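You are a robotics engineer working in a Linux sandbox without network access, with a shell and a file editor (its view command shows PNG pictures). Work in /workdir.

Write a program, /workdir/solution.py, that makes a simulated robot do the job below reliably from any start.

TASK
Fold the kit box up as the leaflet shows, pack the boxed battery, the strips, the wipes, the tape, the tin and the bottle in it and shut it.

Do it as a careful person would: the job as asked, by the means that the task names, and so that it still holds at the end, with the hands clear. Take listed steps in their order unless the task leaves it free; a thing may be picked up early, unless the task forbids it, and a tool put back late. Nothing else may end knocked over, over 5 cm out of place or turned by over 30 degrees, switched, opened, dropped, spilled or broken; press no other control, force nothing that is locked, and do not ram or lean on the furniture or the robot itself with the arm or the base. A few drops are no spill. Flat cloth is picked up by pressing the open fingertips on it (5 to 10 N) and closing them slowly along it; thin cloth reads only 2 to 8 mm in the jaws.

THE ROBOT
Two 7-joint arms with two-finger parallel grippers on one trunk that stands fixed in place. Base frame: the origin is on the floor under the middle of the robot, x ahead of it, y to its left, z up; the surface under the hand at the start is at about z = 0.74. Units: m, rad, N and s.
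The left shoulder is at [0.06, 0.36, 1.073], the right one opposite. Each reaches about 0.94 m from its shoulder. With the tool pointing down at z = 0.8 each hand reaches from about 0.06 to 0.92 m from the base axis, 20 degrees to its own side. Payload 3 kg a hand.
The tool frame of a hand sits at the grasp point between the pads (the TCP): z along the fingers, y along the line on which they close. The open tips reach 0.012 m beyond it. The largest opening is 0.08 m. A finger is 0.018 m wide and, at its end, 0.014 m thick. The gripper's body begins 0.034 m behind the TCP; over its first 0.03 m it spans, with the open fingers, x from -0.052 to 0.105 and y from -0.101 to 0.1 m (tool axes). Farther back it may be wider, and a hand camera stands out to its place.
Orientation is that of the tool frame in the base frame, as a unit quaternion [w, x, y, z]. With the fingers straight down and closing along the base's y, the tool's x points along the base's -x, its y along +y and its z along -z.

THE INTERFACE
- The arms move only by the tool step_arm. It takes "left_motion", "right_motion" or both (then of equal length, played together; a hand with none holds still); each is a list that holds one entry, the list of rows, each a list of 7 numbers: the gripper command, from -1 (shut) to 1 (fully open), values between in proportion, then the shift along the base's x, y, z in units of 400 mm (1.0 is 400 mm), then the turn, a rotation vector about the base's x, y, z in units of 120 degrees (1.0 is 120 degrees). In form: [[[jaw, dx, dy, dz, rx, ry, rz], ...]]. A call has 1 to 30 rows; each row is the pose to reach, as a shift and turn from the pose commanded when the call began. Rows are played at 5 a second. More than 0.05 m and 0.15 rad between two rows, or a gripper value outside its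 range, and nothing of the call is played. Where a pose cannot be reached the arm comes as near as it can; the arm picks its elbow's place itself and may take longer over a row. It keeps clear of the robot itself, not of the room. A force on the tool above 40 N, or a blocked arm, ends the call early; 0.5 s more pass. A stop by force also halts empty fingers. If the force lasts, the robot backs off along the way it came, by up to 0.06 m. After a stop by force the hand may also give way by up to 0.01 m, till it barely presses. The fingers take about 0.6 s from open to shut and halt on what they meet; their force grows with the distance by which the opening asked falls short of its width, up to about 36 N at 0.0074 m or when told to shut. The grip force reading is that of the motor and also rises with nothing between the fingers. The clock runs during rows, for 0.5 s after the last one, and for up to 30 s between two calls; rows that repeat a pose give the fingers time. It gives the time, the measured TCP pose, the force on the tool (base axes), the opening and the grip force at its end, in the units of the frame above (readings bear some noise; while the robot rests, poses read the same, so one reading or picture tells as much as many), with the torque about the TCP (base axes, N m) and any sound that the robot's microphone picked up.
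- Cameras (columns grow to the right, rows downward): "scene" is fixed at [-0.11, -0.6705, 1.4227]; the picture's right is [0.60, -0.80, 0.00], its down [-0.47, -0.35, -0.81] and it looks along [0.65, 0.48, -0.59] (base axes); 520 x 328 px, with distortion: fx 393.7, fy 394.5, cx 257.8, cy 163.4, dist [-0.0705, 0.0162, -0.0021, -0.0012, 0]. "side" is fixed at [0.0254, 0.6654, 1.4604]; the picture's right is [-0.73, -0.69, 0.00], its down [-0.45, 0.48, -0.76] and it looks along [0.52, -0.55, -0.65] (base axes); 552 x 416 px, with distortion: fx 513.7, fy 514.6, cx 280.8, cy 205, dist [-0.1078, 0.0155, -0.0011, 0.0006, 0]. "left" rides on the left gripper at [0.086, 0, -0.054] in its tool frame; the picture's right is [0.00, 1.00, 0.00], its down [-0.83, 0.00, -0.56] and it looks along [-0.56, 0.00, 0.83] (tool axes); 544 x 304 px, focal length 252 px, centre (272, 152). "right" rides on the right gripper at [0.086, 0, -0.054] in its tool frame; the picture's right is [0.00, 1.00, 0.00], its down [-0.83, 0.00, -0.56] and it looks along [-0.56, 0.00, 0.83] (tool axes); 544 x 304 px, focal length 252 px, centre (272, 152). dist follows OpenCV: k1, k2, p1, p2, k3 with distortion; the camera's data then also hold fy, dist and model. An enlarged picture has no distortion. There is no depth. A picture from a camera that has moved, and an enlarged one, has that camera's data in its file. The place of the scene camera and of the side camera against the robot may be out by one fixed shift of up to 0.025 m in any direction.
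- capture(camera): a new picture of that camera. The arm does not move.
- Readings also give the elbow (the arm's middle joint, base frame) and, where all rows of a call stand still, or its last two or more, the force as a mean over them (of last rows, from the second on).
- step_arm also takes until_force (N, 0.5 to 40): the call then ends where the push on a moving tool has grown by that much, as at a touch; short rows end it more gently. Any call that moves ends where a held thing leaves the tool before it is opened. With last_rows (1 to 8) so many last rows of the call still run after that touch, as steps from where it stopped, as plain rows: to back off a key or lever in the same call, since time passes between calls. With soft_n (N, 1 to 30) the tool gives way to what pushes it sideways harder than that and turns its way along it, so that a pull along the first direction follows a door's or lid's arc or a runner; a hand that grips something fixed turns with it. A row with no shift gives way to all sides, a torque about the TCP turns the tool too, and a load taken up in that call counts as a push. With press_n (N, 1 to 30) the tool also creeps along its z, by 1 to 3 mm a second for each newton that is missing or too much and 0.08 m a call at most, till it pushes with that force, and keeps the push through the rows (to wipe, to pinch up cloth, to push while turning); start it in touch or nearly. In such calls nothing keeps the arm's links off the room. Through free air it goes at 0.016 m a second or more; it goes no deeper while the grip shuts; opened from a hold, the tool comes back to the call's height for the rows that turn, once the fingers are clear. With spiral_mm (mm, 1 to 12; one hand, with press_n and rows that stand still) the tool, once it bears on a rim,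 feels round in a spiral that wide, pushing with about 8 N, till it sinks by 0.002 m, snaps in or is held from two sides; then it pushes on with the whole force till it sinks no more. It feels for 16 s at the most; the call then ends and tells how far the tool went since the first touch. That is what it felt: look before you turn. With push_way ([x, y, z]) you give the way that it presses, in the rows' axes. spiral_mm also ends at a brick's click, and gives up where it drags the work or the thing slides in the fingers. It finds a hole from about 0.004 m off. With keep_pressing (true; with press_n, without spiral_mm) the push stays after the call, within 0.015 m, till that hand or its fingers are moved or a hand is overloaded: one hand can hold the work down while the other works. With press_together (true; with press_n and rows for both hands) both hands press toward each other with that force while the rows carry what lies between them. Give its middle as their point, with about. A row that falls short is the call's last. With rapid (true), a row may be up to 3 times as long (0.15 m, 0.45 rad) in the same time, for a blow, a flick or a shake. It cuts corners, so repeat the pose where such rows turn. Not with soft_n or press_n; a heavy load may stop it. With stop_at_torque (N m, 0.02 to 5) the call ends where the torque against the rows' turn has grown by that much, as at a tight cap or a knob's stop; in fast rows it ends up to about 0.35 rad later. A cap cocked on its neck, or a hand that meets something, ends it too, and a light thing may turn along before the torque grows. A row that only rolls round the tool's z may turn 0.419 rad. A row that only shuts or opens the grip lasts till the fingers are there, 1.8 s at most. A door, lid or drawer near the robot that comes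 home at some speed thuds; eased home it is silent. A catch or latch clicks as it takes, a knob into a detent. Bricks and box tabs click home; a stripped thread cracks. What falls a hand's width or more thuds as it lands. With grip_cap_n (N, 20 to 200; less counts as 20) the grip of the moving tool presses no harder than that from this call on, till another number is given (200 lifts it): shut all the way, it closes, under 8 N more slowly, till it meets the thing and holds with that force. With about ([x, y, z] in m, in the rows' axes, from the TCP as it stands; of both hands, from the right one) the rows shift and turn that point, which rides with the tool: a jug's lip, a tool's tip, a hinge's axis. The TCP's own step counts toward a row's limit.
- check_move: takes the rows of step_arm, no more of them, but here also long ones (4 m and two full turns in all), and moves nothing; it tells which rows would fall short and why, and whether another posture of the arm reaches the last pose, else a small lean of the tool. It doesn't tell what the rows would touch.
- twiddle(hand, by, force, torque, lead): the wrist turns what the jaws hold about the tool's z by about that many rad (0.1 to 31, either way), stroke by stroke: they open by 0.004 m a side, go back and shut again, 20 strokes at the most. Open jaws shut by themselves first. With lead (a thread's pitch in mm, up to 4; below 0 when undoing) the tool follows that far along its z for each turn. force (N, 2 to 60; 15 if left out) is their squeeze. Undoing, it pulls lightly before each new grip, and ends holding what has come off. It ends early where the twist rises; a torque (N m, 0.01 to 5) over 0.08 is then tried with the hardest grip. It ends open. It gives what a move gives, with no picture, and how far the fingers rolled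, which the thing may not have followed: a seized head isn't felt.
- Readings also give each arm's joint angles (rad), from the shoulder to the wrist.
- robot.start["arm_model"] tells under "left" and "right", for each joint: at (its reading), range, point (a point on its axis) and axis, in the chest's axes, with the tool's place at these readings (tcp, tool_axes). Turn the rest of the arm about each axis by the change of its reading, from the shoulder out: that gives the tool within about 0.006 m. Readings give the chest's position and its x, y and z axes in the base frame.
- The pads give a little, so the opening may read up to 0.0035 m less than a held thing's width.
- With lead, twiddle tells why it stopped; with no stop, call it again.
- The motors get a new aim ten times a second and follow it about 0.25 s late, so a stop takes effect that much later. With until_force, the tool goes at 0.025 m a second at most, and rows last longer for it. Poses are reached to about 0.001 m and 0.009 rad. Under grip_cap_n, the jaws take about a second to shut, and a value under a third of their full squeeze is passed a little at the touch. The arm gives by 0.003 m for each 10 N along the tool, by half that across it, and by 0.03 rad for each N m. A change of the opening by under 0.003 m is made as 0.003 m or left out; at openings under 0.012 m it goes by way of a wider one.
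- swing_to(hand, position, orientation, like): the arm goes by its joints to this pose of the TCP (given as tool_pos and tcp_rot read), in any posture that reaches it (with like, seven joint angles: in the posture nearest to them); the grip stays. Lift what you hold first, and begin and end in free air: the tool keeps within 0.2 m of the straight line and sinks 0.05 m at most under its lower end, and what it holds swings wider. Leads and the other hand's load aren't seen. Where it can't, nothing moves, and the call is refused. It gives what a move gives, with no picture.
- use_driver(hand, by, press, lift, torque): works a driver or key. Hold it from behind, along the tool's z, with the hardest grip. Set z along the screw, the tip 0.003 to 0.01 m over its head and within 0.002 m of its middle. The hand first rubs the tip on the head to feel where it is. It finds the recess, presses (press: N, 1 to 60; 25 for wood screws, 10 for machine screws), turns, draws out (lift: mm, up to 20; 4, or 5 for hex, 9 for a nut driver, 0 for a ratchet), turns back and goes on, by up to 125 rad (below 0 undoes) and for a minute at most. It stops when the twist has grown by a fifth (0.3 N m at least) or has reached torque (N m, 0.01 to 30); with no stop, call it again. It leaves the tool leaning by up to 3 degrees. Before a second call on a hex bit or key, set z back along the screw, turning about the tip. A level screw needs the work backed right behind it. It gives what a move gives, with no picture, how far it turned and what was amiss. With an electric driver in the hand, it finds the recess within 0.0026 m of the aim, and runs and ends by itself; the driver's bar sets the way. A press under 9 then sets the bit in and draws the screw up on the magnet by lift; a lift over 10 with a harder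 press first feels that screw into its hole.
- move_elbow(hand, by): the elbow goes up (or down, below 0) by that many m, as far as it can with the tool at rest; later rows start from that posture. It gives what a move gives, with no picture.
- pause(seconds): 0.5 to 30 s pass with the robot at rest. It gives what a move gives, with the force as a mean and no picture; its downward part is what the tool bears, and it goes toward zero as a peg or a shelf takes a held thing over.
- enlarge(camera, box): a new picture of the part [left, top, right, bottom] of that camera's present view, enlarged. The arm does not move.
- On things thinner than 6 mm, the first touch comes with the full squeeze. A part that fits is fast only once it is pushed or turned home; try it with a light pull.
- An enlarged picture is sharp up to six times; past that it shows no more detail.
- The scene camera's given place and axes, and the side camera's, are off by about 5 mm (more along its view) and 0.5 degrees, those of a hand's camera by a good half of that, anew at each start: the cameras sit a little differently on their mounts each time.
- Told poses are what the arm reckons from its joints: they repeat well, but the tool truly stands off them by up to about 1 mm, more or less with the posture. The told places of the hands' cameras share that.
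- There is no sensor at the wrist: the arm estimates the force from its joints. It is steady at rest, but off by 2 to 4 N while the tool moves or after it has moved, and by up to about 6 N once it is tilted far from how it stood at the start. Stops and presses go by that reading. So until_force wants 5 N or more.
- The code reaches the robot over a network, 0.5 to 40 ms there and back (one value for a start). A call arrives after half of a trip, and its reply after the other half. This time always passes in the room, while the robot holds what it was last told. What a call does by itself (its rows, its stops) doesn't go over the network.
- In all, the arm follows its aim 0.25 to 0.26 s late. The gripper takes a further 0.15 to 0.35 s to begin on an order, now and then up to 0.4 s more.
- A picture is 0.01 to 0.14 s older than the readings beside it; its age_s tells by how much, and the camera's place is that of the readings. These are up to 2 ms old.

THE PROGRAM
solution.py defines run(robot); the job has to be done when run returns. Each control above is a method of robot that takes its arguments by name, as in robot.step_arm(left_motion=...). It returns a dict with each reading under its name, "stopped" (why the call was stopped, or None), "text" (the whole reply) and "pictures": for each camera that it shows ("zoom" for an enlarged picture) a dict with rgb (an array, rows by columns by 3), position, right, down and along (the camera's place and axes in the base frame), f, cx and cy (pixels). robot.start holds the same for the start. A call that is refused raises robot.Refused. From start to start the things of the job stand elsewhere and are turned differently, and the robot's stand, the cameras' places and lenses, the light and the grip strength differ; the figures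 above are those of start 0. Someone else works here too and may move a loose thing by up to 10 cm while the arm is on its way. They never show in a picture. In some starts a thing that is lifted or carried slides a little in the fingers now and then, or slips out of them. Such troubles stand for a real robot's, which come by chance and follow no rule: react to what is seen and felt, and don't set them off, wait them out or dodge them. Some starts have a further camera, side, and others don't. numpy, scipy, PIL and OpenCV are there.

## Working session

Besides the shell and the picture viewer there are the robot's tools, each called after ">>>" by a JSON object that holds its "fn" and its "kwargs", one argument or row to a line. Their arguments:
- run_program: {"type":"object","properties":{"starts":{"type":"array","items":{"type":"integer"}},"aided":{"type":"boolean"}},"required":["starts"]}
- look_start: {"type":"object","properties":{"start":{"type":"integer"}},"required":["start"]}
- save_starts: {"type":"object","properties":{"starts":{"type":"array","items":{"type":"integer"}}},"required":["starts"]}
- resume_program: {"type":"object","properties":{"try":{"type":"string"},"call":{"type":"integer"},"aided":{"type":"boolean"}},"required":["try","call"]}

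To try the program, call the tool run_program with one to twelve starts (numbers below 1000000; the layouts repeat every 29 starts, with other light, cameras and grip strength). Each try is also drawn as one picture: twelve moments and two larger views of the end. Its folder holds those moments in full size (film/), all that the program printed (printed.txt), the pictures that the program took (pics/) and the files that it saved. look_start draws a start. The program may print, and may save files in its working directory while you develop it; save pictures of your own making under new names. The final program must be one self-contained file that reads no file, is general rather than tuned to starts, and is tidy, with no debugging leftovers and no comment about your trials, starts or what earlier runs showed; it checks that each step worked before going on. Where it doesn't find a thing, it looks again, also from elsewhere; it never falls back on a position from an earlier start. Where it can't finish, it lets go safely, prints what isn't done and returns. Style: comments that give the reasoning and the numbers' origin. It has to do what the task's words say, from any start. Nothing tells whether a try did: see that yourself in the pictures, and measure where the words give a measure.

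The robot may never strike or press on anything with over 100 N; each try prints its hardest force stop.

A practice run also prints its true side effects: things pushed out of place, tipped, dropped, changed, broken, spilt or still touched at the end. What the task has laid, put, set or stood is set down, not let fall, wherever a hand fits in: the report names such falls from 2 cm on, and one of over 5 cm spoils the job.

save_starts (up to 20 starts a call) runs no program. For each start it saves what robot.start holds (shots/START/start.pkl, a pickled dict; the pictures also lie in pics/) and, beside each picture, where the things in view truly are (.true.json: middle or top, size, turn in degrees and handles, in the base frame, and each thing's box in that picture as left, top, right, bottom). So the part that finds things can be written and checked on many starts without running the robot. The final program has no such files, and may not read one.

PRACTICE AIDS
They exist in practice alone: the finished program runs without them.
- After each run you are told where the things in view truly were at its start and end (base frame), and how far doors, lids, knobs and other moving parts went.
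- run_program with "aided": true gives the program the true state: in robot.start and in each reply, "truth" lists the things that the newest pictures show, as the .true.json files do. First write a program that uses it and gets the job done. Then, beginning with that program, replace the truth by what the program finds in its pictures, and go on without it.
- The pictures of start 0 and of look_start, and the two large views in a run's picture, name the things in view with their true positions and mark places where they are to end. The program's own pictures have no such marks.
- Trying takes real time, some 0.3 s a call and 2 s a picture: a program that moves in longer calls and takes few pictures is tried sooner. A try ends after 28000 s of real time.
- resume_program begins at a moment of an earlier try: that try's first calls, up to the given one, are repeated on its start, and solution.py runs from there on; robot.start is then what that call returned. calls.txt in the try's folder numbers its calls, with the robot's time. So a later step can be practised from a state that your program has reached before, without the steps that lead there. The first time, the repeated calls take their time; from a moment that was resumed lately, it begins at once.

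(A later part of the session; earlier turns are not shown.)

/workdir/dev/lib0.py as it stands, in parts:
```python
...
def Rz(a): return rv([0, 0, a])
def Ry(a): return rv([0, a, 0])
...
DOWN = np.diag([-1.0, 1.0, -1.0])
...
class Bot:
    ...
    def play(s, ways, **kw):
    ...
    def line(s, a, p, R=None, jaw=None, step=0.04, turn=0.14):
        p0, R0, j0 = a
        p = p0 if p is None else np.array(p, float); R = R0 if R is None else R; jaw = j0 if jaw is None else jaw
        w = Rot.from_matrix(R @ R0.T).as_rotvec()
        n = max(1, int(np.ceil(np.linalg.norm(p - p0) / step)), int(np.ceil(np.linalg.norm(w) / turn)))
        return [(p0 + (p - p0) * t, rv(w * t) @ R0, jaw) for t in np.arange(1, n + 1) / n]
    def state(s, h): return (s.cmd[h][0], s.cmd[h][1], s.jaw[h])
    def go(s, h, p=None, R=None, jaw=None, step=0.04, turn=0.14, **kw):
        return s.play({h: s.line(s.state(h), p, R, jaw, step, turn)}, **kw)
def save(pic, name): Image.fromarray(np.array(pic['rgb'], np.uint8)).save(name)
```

View /workdir/tmp/l.png

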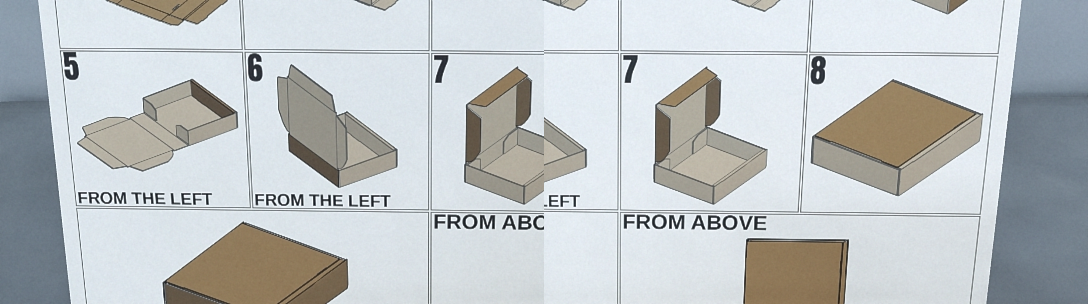

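View /workdir/tmp/t.png

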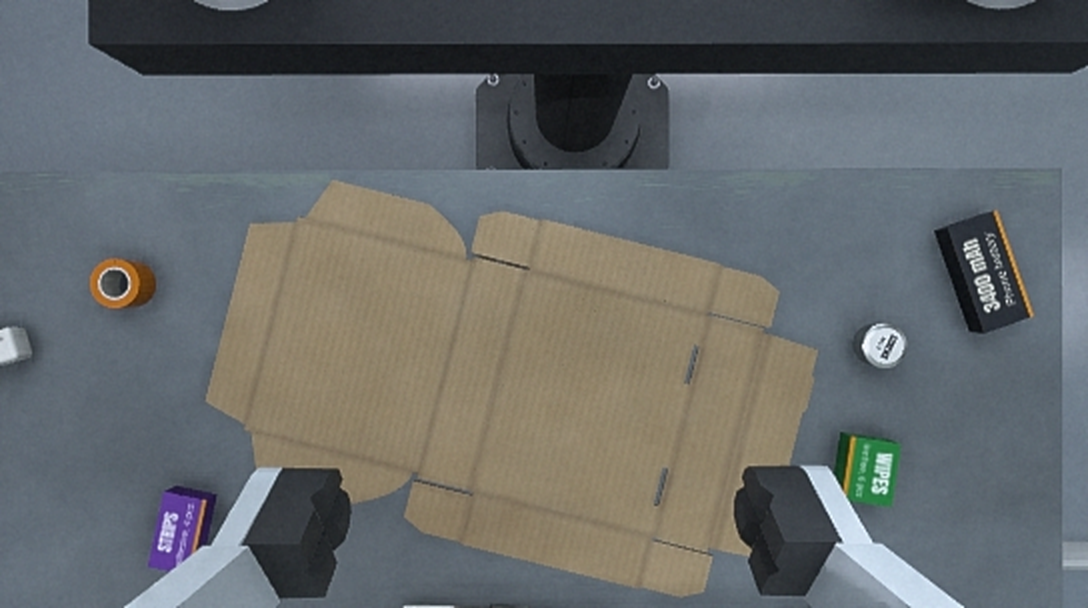

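```bash
cd /workdir; cat > dev/x2.py <<'E'
def proj(c,P):
    d=np.array(P)-c['position']; z=d@c['along']
    return c['cx']+c['f']*(d@c['right'])/z, c['cy']+c['f']*(d@c['down'])/z
def run(robot):
    b=Bot(robot)
    b.go('left',[0.45,0.5,1.1],DOWN)
    b.go('right',[0.58,0.0,1.09],Ry(-25*D)@DOWN)
    r=robot.capture(camera='right'); save(r['pictures']['right'],'leaf.png')
    b.go('right',[0.60,0.0,1.06],Ry(-25*D)@DOWN)
    r=robot.capture(camera='right'); save(r['pictures']['right'],'leafb.png'); 
    k=0
    for y in range(20,230,40):
        for x in range(130,400,72):
            r=robot.enlarge(camera='right',box=[x,y,x+72,y+40]); pickle.dump(r['pictures']['zoom'],open(f'z{k}.pkl','wb')); k+=1
    print(r['text'])
    # close views of the blank
    Rl=Ry(34.3*D)@DOWN
    k=0
    for (x,y) in [(0.52,0.09),(0.47,-0.1),(0.43,-0.28)]:
        b.go('right',[x+0.02,y,0.92],Rl)
        r=robot.capture(camera='right'); c=r['pictures']['right']; pickle.dump(c,open(f'c{k}.pkl','wb')); k+=1
        for yy in (0,100):
          for xx in (60,200,340):
            r=robot.enlarge(camera='right',box=[xx,yy,xx+179,yy+100]); pickle.dump(r['pictures']['zoom'],open(f'c{k}.pkl','wb')); k+=1
E
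cat dev/lib0.py dev/x2.py > solution.py
```

```text
(no output)
```

>>> {"fn": "run_program", "kwargs": {
  "starts": [15]
}}

```text
start 15: the program ran to its end; ended at 16 s after 53 calls; force stops 0; side effects: none; picture: runs/005_start15/film.png
truly, at the start (base frame, m): kit box middle [0.5, -0.026, 0.741], turned 166.0 degrees; boxed battery middle [0.379, 0.337, 0.748], turned -161.0 degrees; kit box inside top [0.5, -0.027, 0.743], turned 166.0 degrees; strips middle [0.614, -0.402, 0.748], turned 168.0 degrees; wipes middle [0.56, 0.228, 0.749], turned -9.0 degrees; tape middle [0.387, -0.454, 0.75], turned 77.0 degrees; tin middle [0.445, 0.24, 0.749], turned -26.0 degrees; bottle middle [0.45, -0.582, 0.749], turned -73.0 degrees; kit box lid flap middle [0.419, -0.343, 0.741], turned to 0.0 degrees (shut 90.0, open 0.0); kit box lid middle [0.445, -0.242, 0.741], turned to 0.0 degrees (shut 90.0, open 0.0); kit box left lid wing middle [0.562, -0.275, 0.741], turned to 0.0 degrees (shut 90.0, open 0.0); kit box right lid wing middle [0.326, -0.215, 0.741], turned to 0.0 degrees (shut 90.0, open 0.0); kit box wall top middle [0.535, 0.113, 0.741], turned to -0.0 degrees (shut 90.0, open 0.0); kit box inner wall middle [0.542, 0.14, 0.741], turned to -0.0 degrees (shut 90.0, open 0.0); kit box front wall middle [0.528, 0.085, 0.741], turned to -0.0 degrees (shut 90.0, open 0.0); box leaflet middle [0.788, 0.008, 0.873], turned -91.0 degrees
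truly, at the end (base frame, m): kit box middle [0.5, -0.026, 0.741], turned 166.0 degrees; boxed battery middle [0.379, 0.337, 0.748], turned -161.0 degrees; kit box inside top [0.5, -0.027, 0.743], turned 166.0 degrees; strips middle [0.614, -0.402, 0.748], turned 168.0 degrees; wipes middle [0.56, 0.228, 0.749], turned -9.0 degrees; tape middle [0.387, -0.454, 0.75], turned 77.0 degrees; tin middle [0.445, 0.24, 0.749], turned -26.0 degrees; bottle middle [0.45, -0.582, 0.749], turned -73.0 degrees; kit box lid middle [0.445, -0.242, 0.741], turned to 0.0 degrees (shut 90.0, open 0.0); kit box lid flap middle [0.419, -0.343, 0.741], turned to 0.0 degrees (shut 90.0, open 0.0); kit box left lid wing middle [0.562, -0.275, 0.741], turned to 0.0 degrees (shut 90.0, open 0.0); kit box right lid wing middle [0.326, -0.215, 0.741], turned to 0.0 degrees (shut 90.0, open 0.0); kit box back wall middle [0.472, -0.136, 0.741], turned to -0.0 degrees (shut 90.0, open 0.0); kit box left back ear middle [0.599, -0.168, 0.741], turned to 0.0 degrees (shut 90.0, open 0.0); kit box right back ear middle [0.345, -0.103, 0.741], turned to 0.0 degrees (shut 90.0, open 0.0); kit box left side middle [0.628, -0.058, 0.741], turned to 0.0 degrees (shut 90.0, open 0.0)
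truly, parts that move: kit box lid flap turns from 90 (shut) to 0 (open) degrees: 0 at the start, 0 to 0 on the way, 0 at the end; kit box lid turns from 90 (shut) to 0 (open) degrees: 0 at the start, 0 to 0 on the way, 0 at the end; kit box left lid wing turns from 90 (shut) to 0 (open) degrees: 0 at the start, 0 to 0 on the way, 0 at the end; kit box right lid wing turns from 90 (shut) to 0 (open) degrees: 0 at the start, 0 to 0 on the way, 0 at the end; kit box wall top turns from 90 (shut) to 0 (open) degrees: -0 at the start, -0 to -0 on the way, -0 at the end; kit box inner wall turns from 90 (shut) to 0 (open) degrees: -0 at the start, -0 to -0 on the way, -0 at the end; kit box front wall turns from 90 (shut) to 0 (open) degrees: -0 at the start, -0 to -0 on the way, -0 at the end; kit box back wall turns from 90 (shut) to 0 (open) degrees: -0 at the start, -0 to -0 on the way, -0 at the end
7.55 times; it has an f, cx and cy of its own
```

```bash
cd /workdir/runs/005_start15; python3 -c "
from PIL import Image
import pickle,numpy as np
ims=[np.array(pickle.load(open(f'z{k}.pkl','rb'))['rgb'],np.uint8) for k in range(24)]
M=np.vstack([np.hstack(ims[i*4:i*4+4]) for i in range(6)])[::-1,::-1]
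print(M.shape)
Image.fromarray(M).resize((1500,1258),Image.LANCZOS).save('/workdir/tmp/l.png')
Image.fromarray(M).save('/workdir/tmp/lfull.png')
"
```

```text
(1824, 2176, 3)
```

View /workdir/tmp/l.png

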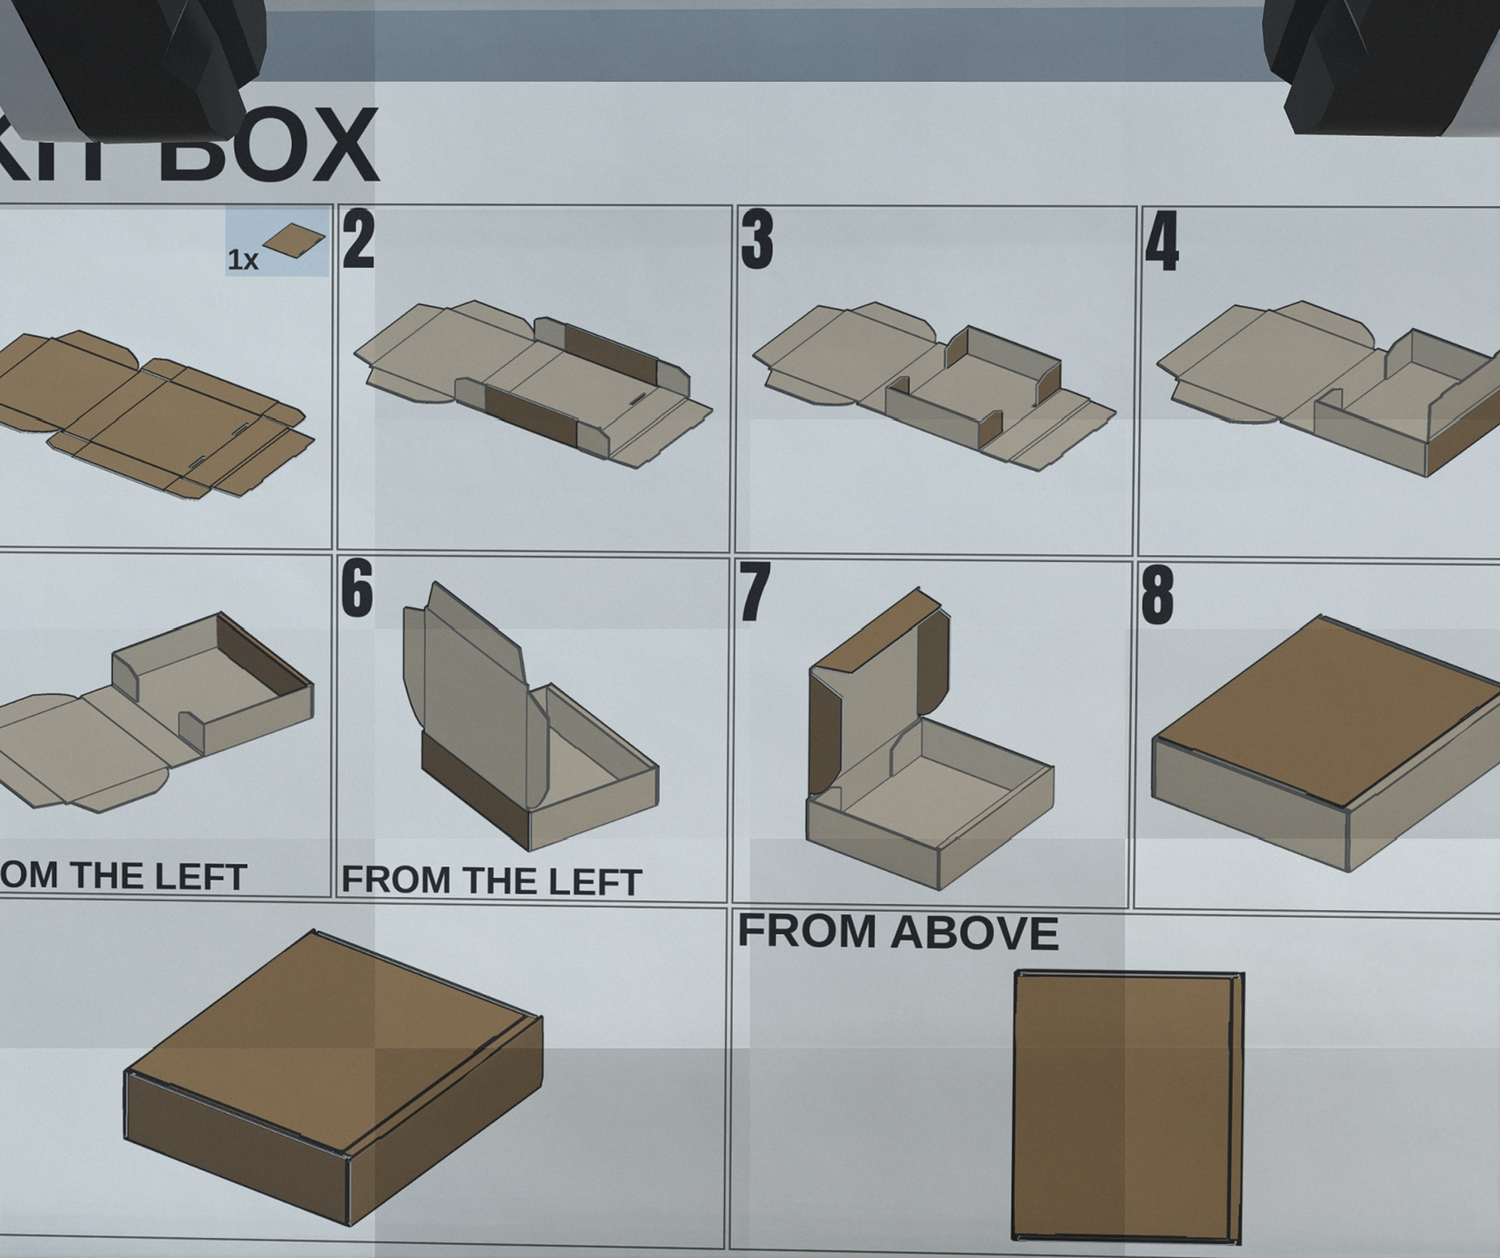

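```bash
cd /workdir; cat > dev/piv.py <<'E'
import json,numpy as np,glob,collections
acc=collections.defaultdict(list)
for s in range(29):
    t=json.load(open(f'shots/{s}/pics/000_scene.true.json'))['things']
    T={x['name']:x for x in t}
    b=T['kit box']; a=np.radians(b['yaw']); c=np.array(b['centre'])
    R=np.array([[np.cos(a),-np.sin(a),0],[np.sin(a),np.cos(a),0],[0,0,1]])
    for x in t:
        if x['name'].startswith('kit box '):
            for k in ('centre','pivot','top'):
                if k in x: acc[x['name'],k].append(R.T@(np.array(x[k])-c)*1000)
            if 'handles' in x: acc[x['name'],'h'].append(R.T@(np.array(x['handles'][0])-c)*1000)
            if 'axis' in x: acc[x['name'],'axis'].append(R.T@(np.array(x['axis'])))
for k in sorted(acc): print(k,np.round(np.mean(acc[k],0),1),len(acc[k]))
E
python3 dev/piv.py
cat > dev/ortho.py <<'E'
import pickle,numpy as np,cv2
from PIL import Image
def ortho(c,cx,cy,yaw,x0,x1,y0,y1,res,z):
    u=np.arange(x0,x1,res); v=np.arange(y1,y0,-res); U,V=np.meshgrid(u,v)
    P=np.stack([cx+np.cos(yaw)*U-np.sin(yaw)*V, cy+np.sin(yaw)*U+np.cos(yaw)*V, U*0+z],-1)-np.array(c['position'])
    Z=P@np.array(c['along']); X=c['cx']+c['f']*(P@np.array(c['right']))/Z-.5; Y=c['cy']+c['f']*(P@np.array(c['down']))/Z-.5
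    im=np.array(c['rgb'],np.uint8)
    return cv2.remap(im,X.astype('f4'),Y.astype('f4'),cv2.INTER_LINEAR),(X>0)&(X<im.shape[1]-1)&(Y>0)&(Y<im.shape[0]-1)
if __name__=='__main__':
    out=None
    for k in [0,7,14]+[k for k in range(21) if k%7]:
        c=pickle.load(open(f'runs/005_start15/c{k}.pkl','rb'))
        im,m=ortho(c,0.5,-0.026,np.radians(165.6),-0.17,0.17,-0.21,0.36,0.0004,0.743)
        m&=im.astype(int).sum(-1)>0
        if k%7==0:
            im2,_=ortho(dict(c,rgb=np.broadcast_to((np.arange(304)<225)[:,None,None]*255,(304,544,3))),0.5,-0.026,np.radians(165.6),-0.17,0.17,-0.21,0.36,0.0004,0.743); m&=im2[...,0]>0
        out=im*0 if out is None else out
        out[m]=im[m]
    for x in range(-160,170,20):
        cv2.putText(out,str(x),(int((x+170)/.4)-12,12),0,0.35,(255,255,0),1); cv2.line(out,(int((x+170)/.4),14),(int((x+170)/.4),24),(255,255,0))
    for y in range(-200,360,20):
        cv2.putText(out,str(y),(12,int((360-y)/.4)+4),0,0.35,(255,255,0),1); cv2.line(out,(0,int((360-y)/.4)),(10,int((360-y)/.4)),(255,255,0))
    Image.fromarray(out).save('tmp/o.png')
E
python3 dev/ortho.py
```

```text
('kit box back wall', 'axis') [ 1. -0.  0.] 14
('kit box back wall', 'centre') [1.000e-01 1.143e+02 0.000e+00] 14
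('kit box back wall', 'pivot') [ 0.1 89.1  0. ] 14
('kit box front wall', 'axis') [-1. -0.  0.] 18
('kit box front wall', 'centre') [   0.2 -114.3    0. ] 18
('kit box front wall', 'pivot') [  0.2 -89.1   0. ] 18
('kit box inner wall', 'axis') [-1.  0.  0.] 25
('kit box inner wall', 'centre') [  -0.2 -170.4    0. ] 25
('kit box inner wall', 'h') [  -0.2 -187.3   -0. ] 25
('kit box inner wall', 'pivot') [  -0.2 -145.9    0. ] 25
('kit box inside', 'top') [-0.   1.7  2. ] 29
('kit box left back ear', 'axis') [1. 0. 0.] 10
('kit box left back ear', 'centre') [-131.5  113.7    0. ] 10
('kit box left back ear', 'h') [-121.6  135.1    0. ] 10
('kit box left back ear', 'pivot') [-132.5   85.7    0. ] 10
('kit box left front ear', 'axis') [-1. -0.  0.] 20
('kit box left front ear', 'centre') [-131.5 -114.9    0. ] 20
('kit box left front ear', 'h') [-121.4 -137.7    0. ] 20
('kit box left front ear', 'pivot') [-132.2  -85.7    0. ] 20
('kit box left lid wing', 'axis') [0. 1. 0.] 20
('kit box left lid wing', 'centre') [-1.214e+02  2.266e+02 -1.000e-01] 20
('kit box left lid wing', 'h') [-1.359e+02  2.380e+02 -1.000e-01] 20
('kit box left lid wing', 'pivot') [-1.020e+02  2.233e+02 -1.000e-01] 20
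('kit box left side', 'axis') [0. 1. 0.] 4
('kit box left side', 'centre') [-1.318e+02  1.000e-01  0.000e+00] 4
('kit box left side', 'pivot') [-1.065e+02  1.000e-01  0.000e+00] 4
('kit box lid', 'axis') [ 1. -0.  0.] 26
('kit box lid', 'centre') [ 2.000e-01  2.233e+02 -0.000e+00] 26
('kit box lid', 'pivot') [ 1.000e-01  1.391e+02 -0.000e+00] 26
('kit box lid flap', 'axis') [ 1. -0.  0.] 24
('kit box lid flap', 'centre') [  0.5 327.8   0. ] 24
('kit box lid flap', 'h') [  0.4 341.1   0. ] 24
('kit box lid flap', 'pivot') [3.000e-01 3.071e+02 0.000e+00] 24
('kit box right back ear', 'axis') [ 1. -0.  0.] 10
('kit box right back ear', 'centre') [131.7 113.5   0. ] 10
('kit box right back ear', 'h') [127.6 134.9   0. ] 10
('kit box right back ear', 'pivot') [132.7  85.3   0. ] 10
('kit box right front ear', 'axis') [-1.  0.  0.] 11
('kit box right front ear', 'centre') [ 131.6 -115.2    0. ] 11
('kit box right front ear', 'h') [ 127.4 -137.9    0. ] 11
('kit box right front ear', 'pivot') [132.1 -85.8   0. ] 11
('kit box right lid wing', 'axis') [-0. -1.  0.] 16
('kit box right lid wing', 'centre') [122.1 226.1   0. ] 16
('kit box right lid wing', 'h') [136.6 237.6   0. ] 16
('kit box right lid wing', 'pivot') [102.5 222.9   0. ] 16
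('kit box right side', 'axis') [-0. -1.  0.] 8
('kit box right side', 'centre') [131.7  -0.3   0. ] 8
('kit box right side', 'pivot') [106.5  -0.2   0. ] 8
('kit box wall top', 'axis') [-1.  0.  0.] 22
('kit box wall top', 'centre') [  -0.2 -142.8    0. ] 22
('kit box wall top', 'pivot') [  -0. -139.    0.] 22
```

View /workdir/tmp/o.png

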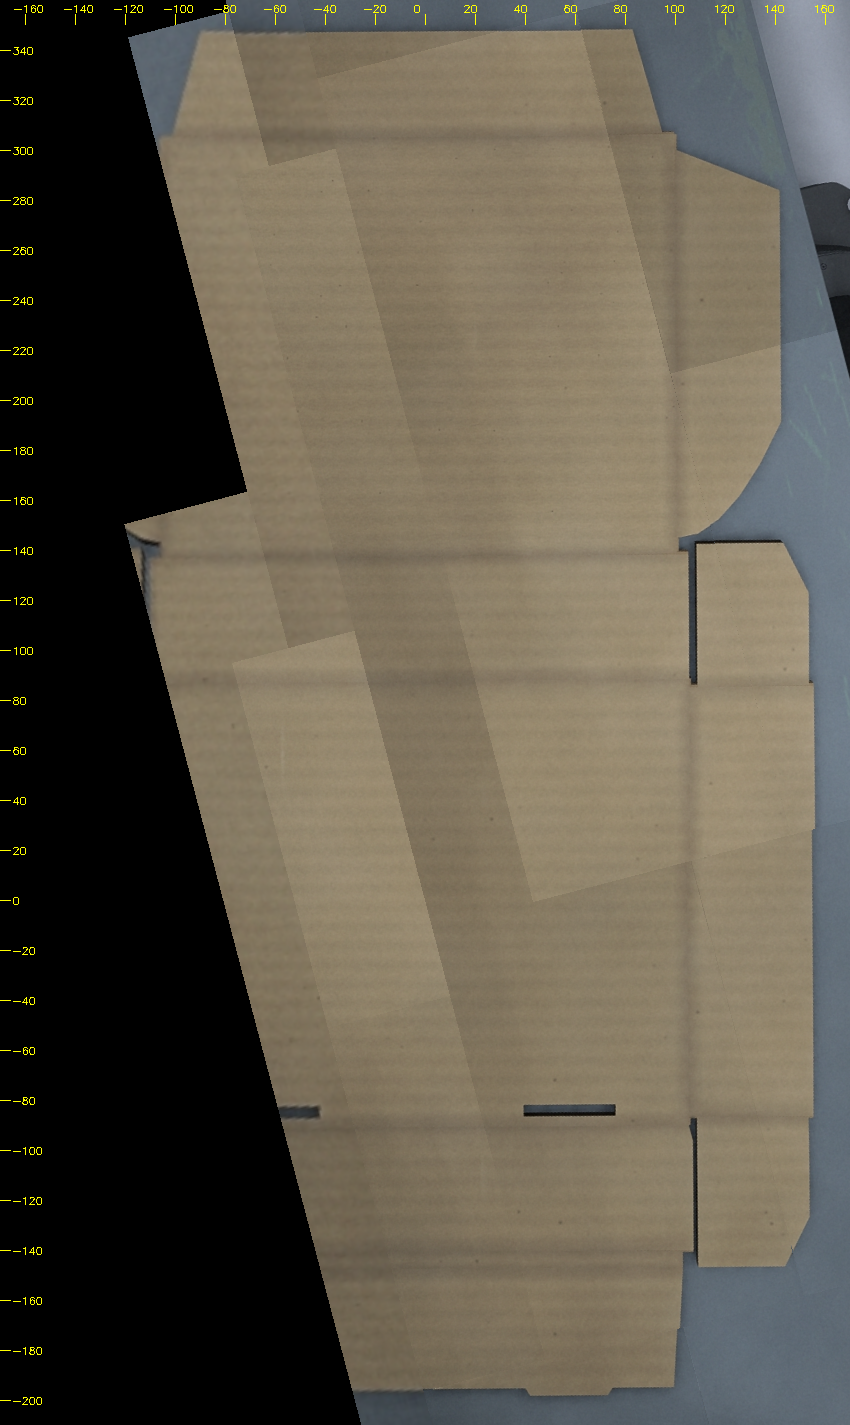

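```bash
cd /workdir
python3 -m pip list 2>/dev/null | head -40; which gcc g++ cc
cat > dev/x3.py <<'E'
def run(robot):
    b=Bot(robot)
    b.go('left',[0.45,0.25,1.0],DOWN)
    b.go('right',[0.45,-0.25,1.0],DOWN)
    # left camera looks along -y horizontally at the right fingers
    Rl=Rz(-90*D)@Ry(-55.7*D)@DOWN
    b.go('left',[0.45,0.15,1.05],Rl)
    pos=np.array([0.45,0.15,1.05])+Rl@np.array([0.086,0,-0.054])
    print(pos)
    for k,(R,j) in enumerate([(DOWN,-1),(Rz(90*D)@DOWN,-1),(Rz(90*D)@DOWN,0)]):
        b.go('right',[0.45,-0.08,pos[2]-0.0],R,j); b.go('right'); b.go('right')
        r=robot.capture(camera='left'); save(r['pictures']['left'],f'f{k}.png')
        r=robot.enlarge(camera='left',box=[272-60,152-50,272+60,152+17]); save(r['pictures']['zoom'],f'z{k}.png'); pickle.dump(r,open(f'z{k}.pkl','wb'))
        print(b.last['right_opening'])
E
cat dev/lib0.py dev/x3.py > solution.py
```

```text
which: no gcc in (/usr/local/sbin:/usr/local/bin:/usr/sbin:/usr/bin:/sbin:/bin)
which: no g++ in (/usr/local/sbin:/usr/local/bin:/usr/sbin:/usr/bin:/sbin:/bin)
which: no cc in (/usr/local/sbin:/usr/local/bin:/usr/sbin:/usr/bin:/sbin:/bin)
```

>>> {"fn": "run_program", "kwargs": {
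  "starts": [16]
}}

```text
start 16: the program ran to its end; ended at 17 s after 18 calls; force stops 0; side effects: none; picture: runs/006_start16/film.png
truly, at the start (base frame, m): kit box middle [0.593, 0.012, 0.741], turned 180.0 degrees; boxed battery middle [0.48, 0.324, 0.748], turned 20.0 degrees; kit box inside top [0.593, 0.011, 0.743], turned 180.0 degrees; strips middle [0.586, -0.398, 0.748], turned 163.0 degrees; wipes middle [0.604, 0.345, 0.749], turned -67.0 degrees; tape middle [0.477, -0.376, 0.75], turned -120.0 degrees; tin middle [0.77, 0.323, 0.749], turned 167.0 degrees; bottle middle [0.746, -0.332, 0.749], turned 89.0 degrees; kit box lid flap middle [0.591, -0.315, 0.741], turned to 0.0 degrees (shut 90.0, open 0.0); kit box lid middle [0.592, -0.211, 0.741], turned to 0.0 degrees (shut 90.0, open 0.0); kit box left lid wing middle [0.713, -0.215, 0.741], turned to 0.0 degrees (shut 90.0, open 0.0); kit box right lid wing middle [0.47, -0.213, 0.741], turned to 0.0 degrees (shut 90.0, open 0.0); kit box back wall middle [0.592, -0.102, 0.741], turned to -0.0 degrees (shut 90.0, open 0.0); kit box inner wall middle [0.594, 0.183, 0.741], turned to -0.0 degrees (shut 90.0, open 0.0); kit box left back ear middle [0.724, -0.102, 0.741], turned to 0.0 degrees (shut 90.0, open 0.0); kit box right back ear middle [0.461, -0.101, 0.741], turned to 0.0 degrees (shut 90.0, open 0.0)
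truly, at the end (base frame, m): kit box middle [0.593, 0.012, 0.741], turned 180.0 degrees; boxed battery middle [0.48, 0.324, 0.748], turned 20.0 degrees; kit box inside top [0.593, 0.011, 0.743], turned 180.0 degrees; strips middle [0.586, -0.398, 0.748], turned 163.0 degrees; wipes middle [0.604, 0.345, 0.749], turned -67.0 degrees; tape middle [0.477, -0.376, 0.75], turned -120.0 degrees; tin middle [0.77, 0.323, 0.749], turned 167.0 degrees; bottle middle [0.746, -0.332, 0.749], turned 89.0 degrees; kit box right back ear middle [0.461, -0.101, 0.741], turned to 0.0 degrees (shut 90.0, open 0.0); kit box right side middle [0.461, 0.013, 0.741], turned to 0.0 degrees (shut 90.0, open 0.0); kit box right lid wing middle [0.47, -0.213, 0.741], turned to 0.0 degrees (shut 90.0, open 0.0); kit box back wall middle [0.592, -0.102, 0.741], turned to -0.0 degrees (shut 90.0, open 0.0); kit box right front ear middle [0.462, 0.128, 0.741], turned to -0.0 degrees (shut 90.0, open 0.0); kit box lid middle [0.592, -0.211, 0.741], turned to 0.0 degrees (shut 90.0, open 0.0); kit box wall top middle [0.594, 0.155, 0.741], turned to -0.0 degrees (shut 90.0, open 0.0); kit box front wall middle [0.594, 0.127, 0.741], turned to -0.0 degrees (shut 90.0, open 0.0)
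truly, parts that move: kit box lid flap turns from 90 (shut) to 0 (open) degrees: 0 at the start, 0 to 0 on the way, 0 at the end; kit box lid turns from 90 (shut) to 0 (open) degrees: 0 at the start, 0 to 0 on the way, 0 at the end; kit box left lid wing turns from 90 (shut) to 0 (open) degrees: 0 at the start, 0 to 0 on the way, 0 at the end; kit box right lid wing turns from 90 (shut) to 0 (open) degrees: 0 at the start, 0 to 0 on the way, 0 at the end; kit box back wall turns from 90 (shut) to 0 (open) degrees: -0 at the start, -0 to -0 on the way, -0 at the end; kit box inner wall turns from 90 (shut) to 0 (open) degrees: -0 at the start, -0 to -0 on the way, -0 at the end; kit box left back ear turns from 90 (shut) to 0 (open) degrees: 0 at the start, 0 to 0 on the way, 0 at the end; kit box right back ear turns from 90 (shut) to 0 (open) degrees: 0 at the start, 0 to 0 on the way, 0 at the end
[0.45       0.24307255 1.00938595]
0.0
0.0
0.04
```

```bash
cd /workdir/runs/006_start16; python3 -c "
from PIL import Image
import pickle,numpy as np
ims=[np.array(Image.open(f'{p}{k}.png'))[::-1,::-1] for k in range(3) for p in 'fz']
M=np.vstack([np.hstack(ims[i*2:i*2+2]) for i in range(3)])
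Image.fromarray(M).save('/workdir/tmp/l.png')
for k in range(3):
  r=pickle.load(open(f'z{k}.pkl','rb')); z=r['pictures']['zoom']; print({a:z[a] for a in z if a!='rgb'},r['right_tool_pos'])
"
```

```text
Traceback (most recent call last):
  File "<string>", line 8, in <module>
    r=pickle.load(open(f'z{k}.pkl','rb')); z=r['pictures']['zoom']; print({a:z[a] for a in z if a!='rgb'},r['right_tool_pos'])
                                                                                                          ~^^^^^^^^^^^^^^^^^^
KeyError: 'right_tool_pos'
```

View /workdir/tmp/l.png

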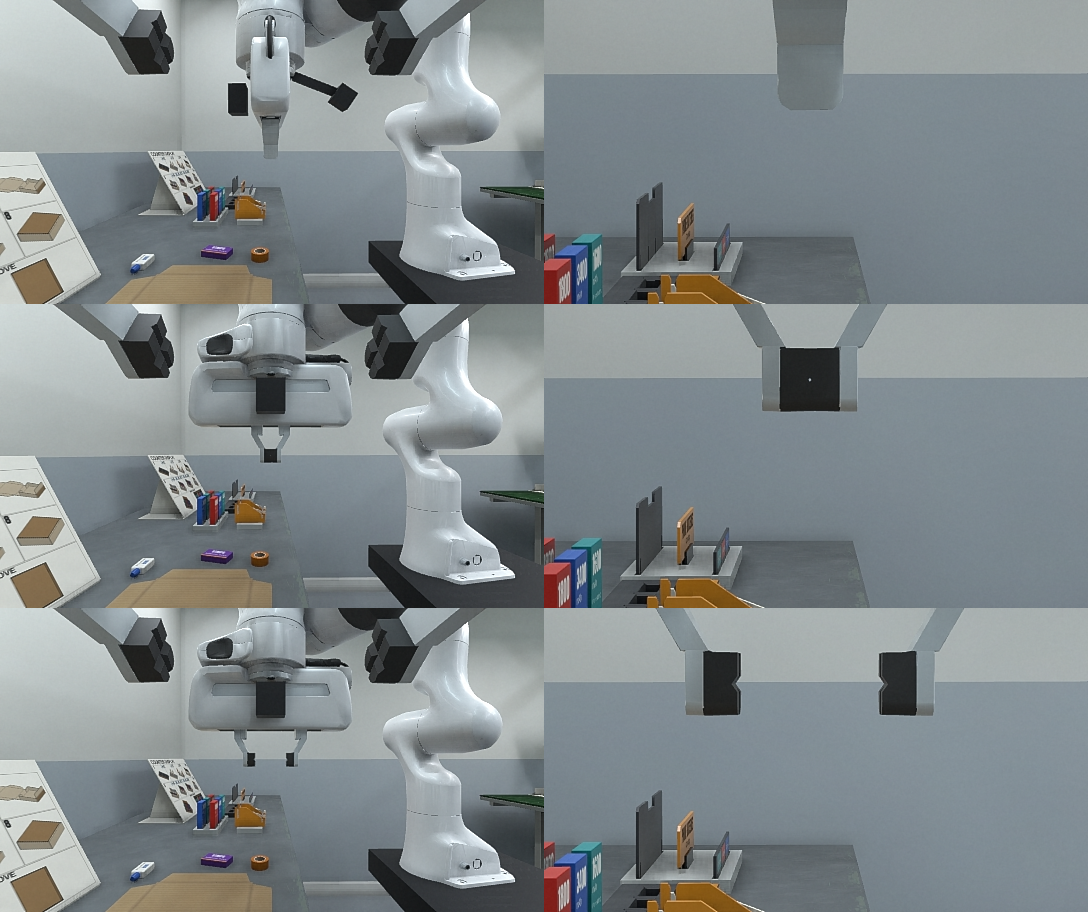

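```bash
cd /workdir
cat > dev/dbg.py <<'E'
SH={'lid flap':'flap','right lid wing':'Rwing','left lid wing':'Lwing','lid':'lid','left front ear':'LFe','right front ear':'RFe','left back ear':'LBe','right back ear':'RBe','back wall':'back','left side':'Ls','right side':'Rs','front wall':'front','wall top':'top','inner wall':'inner'}
def things(r):
    t=r.get('truth') or []
    return t['things'] if isinstance(t,dict) else t
def tr(r):
    o={}
    for x in things(r):
        n=x['name']
        if n=='kit box': o['box']=(x['centre'],x['yaw'],x['tilt'])
        elif 'now' in x: o[SH[n[8:]]]=x['now']
    return o
def show(b,tag,h=None,r=None):
    r=r or b.last
    t=tr(r); s=f"{tag}: t={b.last['clock']:.1f} "
    for hh in ([h] if h else []):
        s+=f"{hh[0]} p={np.round(np.array(b.last[hh+'_tool_pos'])*1000,1).tolist()} F={b.last[hh+'_wrist_force']} op={b.last[hh+'_opening']*1000:.1f} "
    print(s,{k:v for k,v in t.items() if v!=0}, [l for l in b.last['text'].split('\n') if 'sound' in l or 'heard' in l])
def proj(c,P):
    d=np.array(P)-c['position']; z=d@c['along']
    return c['cx']+c['f']*(d@c['right'])/z, c['cy']+c['f']*(d@c['down'])/z
CAMS={}
def snap(b,name,P,cam='scene',w=0.25):
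    if cam not in CAMS or cam in('left','right'): CAMS[cam]=b.r.capture(camera=cam)['pictures'][cam]
    c=CAMS[cam]; u,v=proj(c,P); k=c['f']*w/np.linalg.norm(np.array(P)-c['position'])
    H,W=np.array(c['rgb']).shape[:2]
    r=b.r.enlarge(camera=cam,box=[int(max(0,u-k)),int(max(0,v-k*.62)),int(min(W,u+k)),int(min(H,v+k*.62))])
    save(r['pictures']['zoom'],name+'.png'); return r
E
cat > dev/x4.py <<'E'
import time
def run(robot):
    b=Bot(robot)
    C=np.array([0.593,0.012,0.74])
    b.go('right',[0.58,-0.17,0.80],Rz(90*D)@DOWN,1)
    b.go('right',[0.58,-0.17,0.762])
    b.go('right',[0.58,-0.17,0.745],step=0.004,until_force=6); show(b,'touch card','right'); print(b.last['text'])
    b.play({'right':[b.state('right')]*3},press_n=20,keep_pressing=True); show(b,'press','right')
    b.go('left',[0.41,0.03,0.80],DOWN,-1)
    b.go('left',[0.41,0.03,0.76]); show(b,'above','left')
    b.go('left',[0.41,0.03,0.74],step=0.004,until_force=6); show(b,'touch table','left')
    z=b.last['left_tool_pos'][2]
    for dz in (0,0.0005,0.001,0.0015,0.002):
        b.go('left',[0.41,0.03,z+dz]); show(b,f'dz {dz}','left')
    b.go('left',[0.41,0.03,z+0.001])
    r=snap(b,'a0',[0.45,0.03,0.76],w=0.12); show(b,'pic',None,r)
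    for x in (0.424,0.426,0.427,0.428,0.429,0.430):
        b.go('left',[x,0.03,z+0.001]); show(b,f'x {x}','left')
    for a in (5,10,15,20,30,45,60):
        b.go('left',[0.430+0.05*(1-np.cos(a*D)),0.03,z+0.001+0.05*np.sin(a*D)*(1 if a<20 else 0.7)]); show(b,f'a {a}','left')
        r=snap(b,f'a{a}',[0.45,0.03,0.76],w=0.12); show(b,'pic',None,r)
E
cat dev/lib0.py dev/dbg.py dev/x4.py > solution.py
```

```text
(no output)
```

>>> {"fn": "run_program", "kwargs": {
  "starts": [16],
  "aided": true
}}

```text
start 16: the program ran to its end; ended at 26 s after 35 calls; force stops 1, the hardest at 40 N; side effects: none; picture: runs/007_start16/film.png
truly, at the start (base frame, m): kit box middle [0.593, 0.012, 0.741], turned 180.0 degrees; boxed battery middle [0.48, 0.324, 0.748], turned 20.0 degrees; kit box inside top [0.593, 0.011, 0.743], turned 180.0 degrees; strips middle [0.586, -0.398, 0.748], turned 163.0 degrees; wipes middle [0.604, 0.345, 0.749], turned -67.0 degrees; tape middle [0.477, -0.376, 0.75], turned -120.0 degrees; tin middle [0.77, 0.323, 0.749], turned 167.0 degrees; bottle middle [0.746, -0.332, 0.749], turned 89.0 degrees; kit box lid flap middle [0.591, -0.315, 0.741], turned to 0.0 degrees (shut 90.0, open 0.0); kit box lid middle [0.592, -0.211, 0.741], turned to 0.0 degrees (shut 90.0, open 0.0); kit box left lid wing middle [0.713, -0.215, 0.741], turned to 0.0 degrees (shut 90.0, open 0.0); kit box right lid wing middle [0.47, -0.213, 0.741], turned to 0.0 degrees (shut 90.0, open 0.0); kit box back wall middle [0.592, -0.102, 0.741], turned to -0.0 degrees (shut 90.0, open 0.0); kit box inner wall middle [0.594, 0.183, 0.741], turned to -0.0 degrees (shut 90.0, open 0.0); kit box left back ear middle [0.724, -0.102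, 0.741], turned to 0.0 degrees (shut 90.0, open 0.0); kit box right back ear middle [0.461, -0.101, 0.741], turned to 0.0 degrees (shut 90.0, open 0.0)
truly, at the end (base frame, m): kit box middle [0.604, 0.01, 0.742], turned 178.0 degrees; boxed battery middle [0.48, 0.324, 0.748], turned 20.0 degrees; kit box inside top [0.604, 0.009, 0.743], turned 178.0 degrees; strips middle [0.586, -0.398, 0.748], turned 163.0 degrees; wipes middle [0.604, 0.345, 0.749], turned -67.0 degrees; tape middle [0.477, -0.376, 0.75], turned -120.0 degrees; tin middle [0.77, 0.323, 0.749], turned 167.0 degrees; bottle middle [0.746, -0.332, 0.749], turned 89.0 degrees; kit box lid middle [0.595, -0.213, 0.741], turned to 0.0 degrees (shut 90.0, open 0.0); kit box right side middle [0.473, 0.016, 0.742], turned to 0.6 degrees (shut 90.0, open 0.0); kit box back wall middle [0.599, -0.104, 0.742], turned to 0.0 degrees (shut 90.0, open 0.0); kit box right front ear middle [0.478, 0.131, 0.742], turned to -0.1 degrees (shut 90.0, open 0.0); kit box right lid wing middle [0.473, -0.211, 0.742], turned to 0.6 degrees (shut 90.0, open 0.0); kit box right back ear middle [0.468, -0.098, 0.742], turned to 1.3 degrees (shut 90.0, open 0.0); kit box left lid wing middle [0.716, -0.221, 0.742], turned to 0.2 degrees (shut 90.0, open 0.0); kit box lid flap middle [0.59, -0.317, 0.742], turned to 0.1 degrees (shut 90.0, open 0.0)
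truly, parts that move: kit box lid flap turns from 90 (shut) to 0 (open) degrees: 0 at the start, 0 to 0.1 on the way, 0.1 at the end; kit box lid turns from 90 (shut) to 0 (open) degrees: 0 at the start, 0 to 3.6 on the way, 0 at the end; kit box left lid wing turns from 90 (shut) to 0 (open) degrees: 0 at the start, 0 to 0.2 on the way, 0.2 at the end; kit box right lid wing turns from 90 (shut) to 0 (open) degrees: 0 at the start, 0 to 0.6 on the way, 0.6 at the end; kit box back wall turns from 90 (shut) to 0 (open) degrees: -0 at the start, -0.1 to 0.8 on the way, 0 at the end; kit box inner wall turns from 90 (shut) to 0 (open) degrees: -0 at the start, -0 to -0 on the way, -0 at the end; kit box left back ear turns from 90 (shut) to 0 (open) degrees: 0 at the start, 0 to 0 on the way, 0 at the end; kit box right back ear turns from 90 (shut) to 0 (open) degrees: 0 at the start, 0 to 1.3 on the way, 1.3 at the end
-2.3, 0.2, 0.4] op=0.0  {'box': ([0.593, 0.013, 0.742], 180.0, 0), 'lid': 0.1, 'back': -0.1, 'Rwing': 0.1, 'Lwing': 0.1} []
a 5: t=20.5 l p=[428.3, 30.7, 757.2] F=[-2.7, 0.8, -1.0] op=0.0  {'box': ([0.593, 0.013, 0.743], 180.0, 1), 'Rs': 1.4, 'lid': 0.9, 'back': -0.1, 'Rwing': 0.1, 'Lwing': 0.1} []
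pic: t=20.5  {'box': ([0.593, 0.013, 0.743], 180.0, 1), 'Rs': 1.4, 'lid': 0.9, 'back': -0.1, 'Rwing': 0.1, 'Lwing': 0.1} []
a 10: t=21.4 l p=[428.5, 30.5, 760.6] F=[-4.5, 1.8, -1.9] op=0.0  {'box': ([0.593, 0.012, 0.747], 180.0, 2), 'Rs': 1.8, 'lid': 2.1, 'Rwing': 0.1, 'RBe': 0.1, 'Lwing': 0.1} []
pic: t=21.4  {'box': ([0.593, 0.012, 0.747], 180.0, 2), 'Rs': 1.8, 'lid': 2.1, 'Rwing': 0.1, 'RBe': 0.1, 'Lwing': 0.1} []
a 15: t=22.2 l p=[428.9, 30.4, 765.2] F=[-6.3, -0.5, -1.8] op=0.0  {'box': ([0.594, 0.012, 0.75], 180.0, 4), 'Rs': 2.8, 'lid': 3.2, 'back': 0.4, 'Rwing': 0.1, 'RBe': 0.5, 'Lwing': 0.1} []
pic: t=22.2  {'box': ([0.594, 0.012, 0.75], 180.0, 4), 'Rs': 2.8, 'lid': 3.2, 'back': 0.4, 'Rwing': 0.1, 'RBe': 0.5, 'Lwing': 0.1} []
a 20: t=23.1 l p=[429.7, 31.1, 764.1] F=[-8.1, -0.1, -0.8] op=0.0  {'box': ([0.594, 0.012, 0.749], 179.0, 3), 'Rs': 2.8, 'lid': 2.8, 'back': 0.4, 'Rwing': 0.1, 'RBe': 0.5, 'Lwing': 0.1} []
pic: t=23.1  {'box': ([0.594, 0.012, 0.749], 179.0, 3), 'Rs': 2.8, 'lid': 2.8, 'back': 0.4, 'Rwing': 0.1, 'RBe': 0.5, 'Lwing': 0.1} []
a 30: t=23.9 l p=[432.5, 31.7, 768.4] F=[-8.6, 3.4, -1.8] op=0.0  {'box': ([0.597, 0.012, 0.751], 179.0, 4), 'Rs': 4.5, 'lid': 3.6, 'back': 0.8, 'Rwing': 0.2, 'RBe': 0.8, 'Lwing': 0.1} []
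pic: t=23.9  {'box': ([0.597, 0.012, 0.751], 179.0, 4), 'Rs': 4.5, 'lid': 3.6, 'back': 0.8, 'Rwing': 0.2, 'RBe': 0.8, 'Lwing': 0.1} []
STOP stopped in row 1 (right hand): the force on the tool passed its limit at 40 N (the readings are from after the stop); the commanded pose is now the measured one
a 45: t=24.9 l p=[434.4, 31.8, 770.2] F=[0.3, 0.7, -0.2] op=0.0  {'box': ([0.604, 0.01, 0.742], 178.0, 0), 'Rs': 0.6, 'RFe': -0.1, 'Rwing': 0.6, 'RBe': 1.3, 'Lwing': 0.2, 'flap': 0.1} []
pic: t=24.9  {'box': ([0.604, 0.01, 0.742], 178.0, 0), 'Rs': 0.6, 'RFe': -0.1, 'Rwing': 0.6, 'RBe': 1.3, 'Lwing': 0.2, 'flap': 0.1} []
a 60: t=25.7 l p=[454.3, 29.5, 784.7] F=[0.8, 0.7, -0.8] op=0.0  {'box': ([0.604, 0.01, 0.742], 178.0, 0), 'Rs': 0.6, 'RFe': -0.1, 'Rwing': 0.6, 'RBe': 1.3, 'Lwing': 0.2, 'flap': 0.1} []
pic: t=25.7  {'box': ([0.604, 0.01, 0.742], 178.0, 0), 'Rs': 0.6, 'RFe': -0.1, 'Rwing': 0.6, 'RBe': 1.3, 'Lwing': 0.2, 'flap': 0.1} []
```

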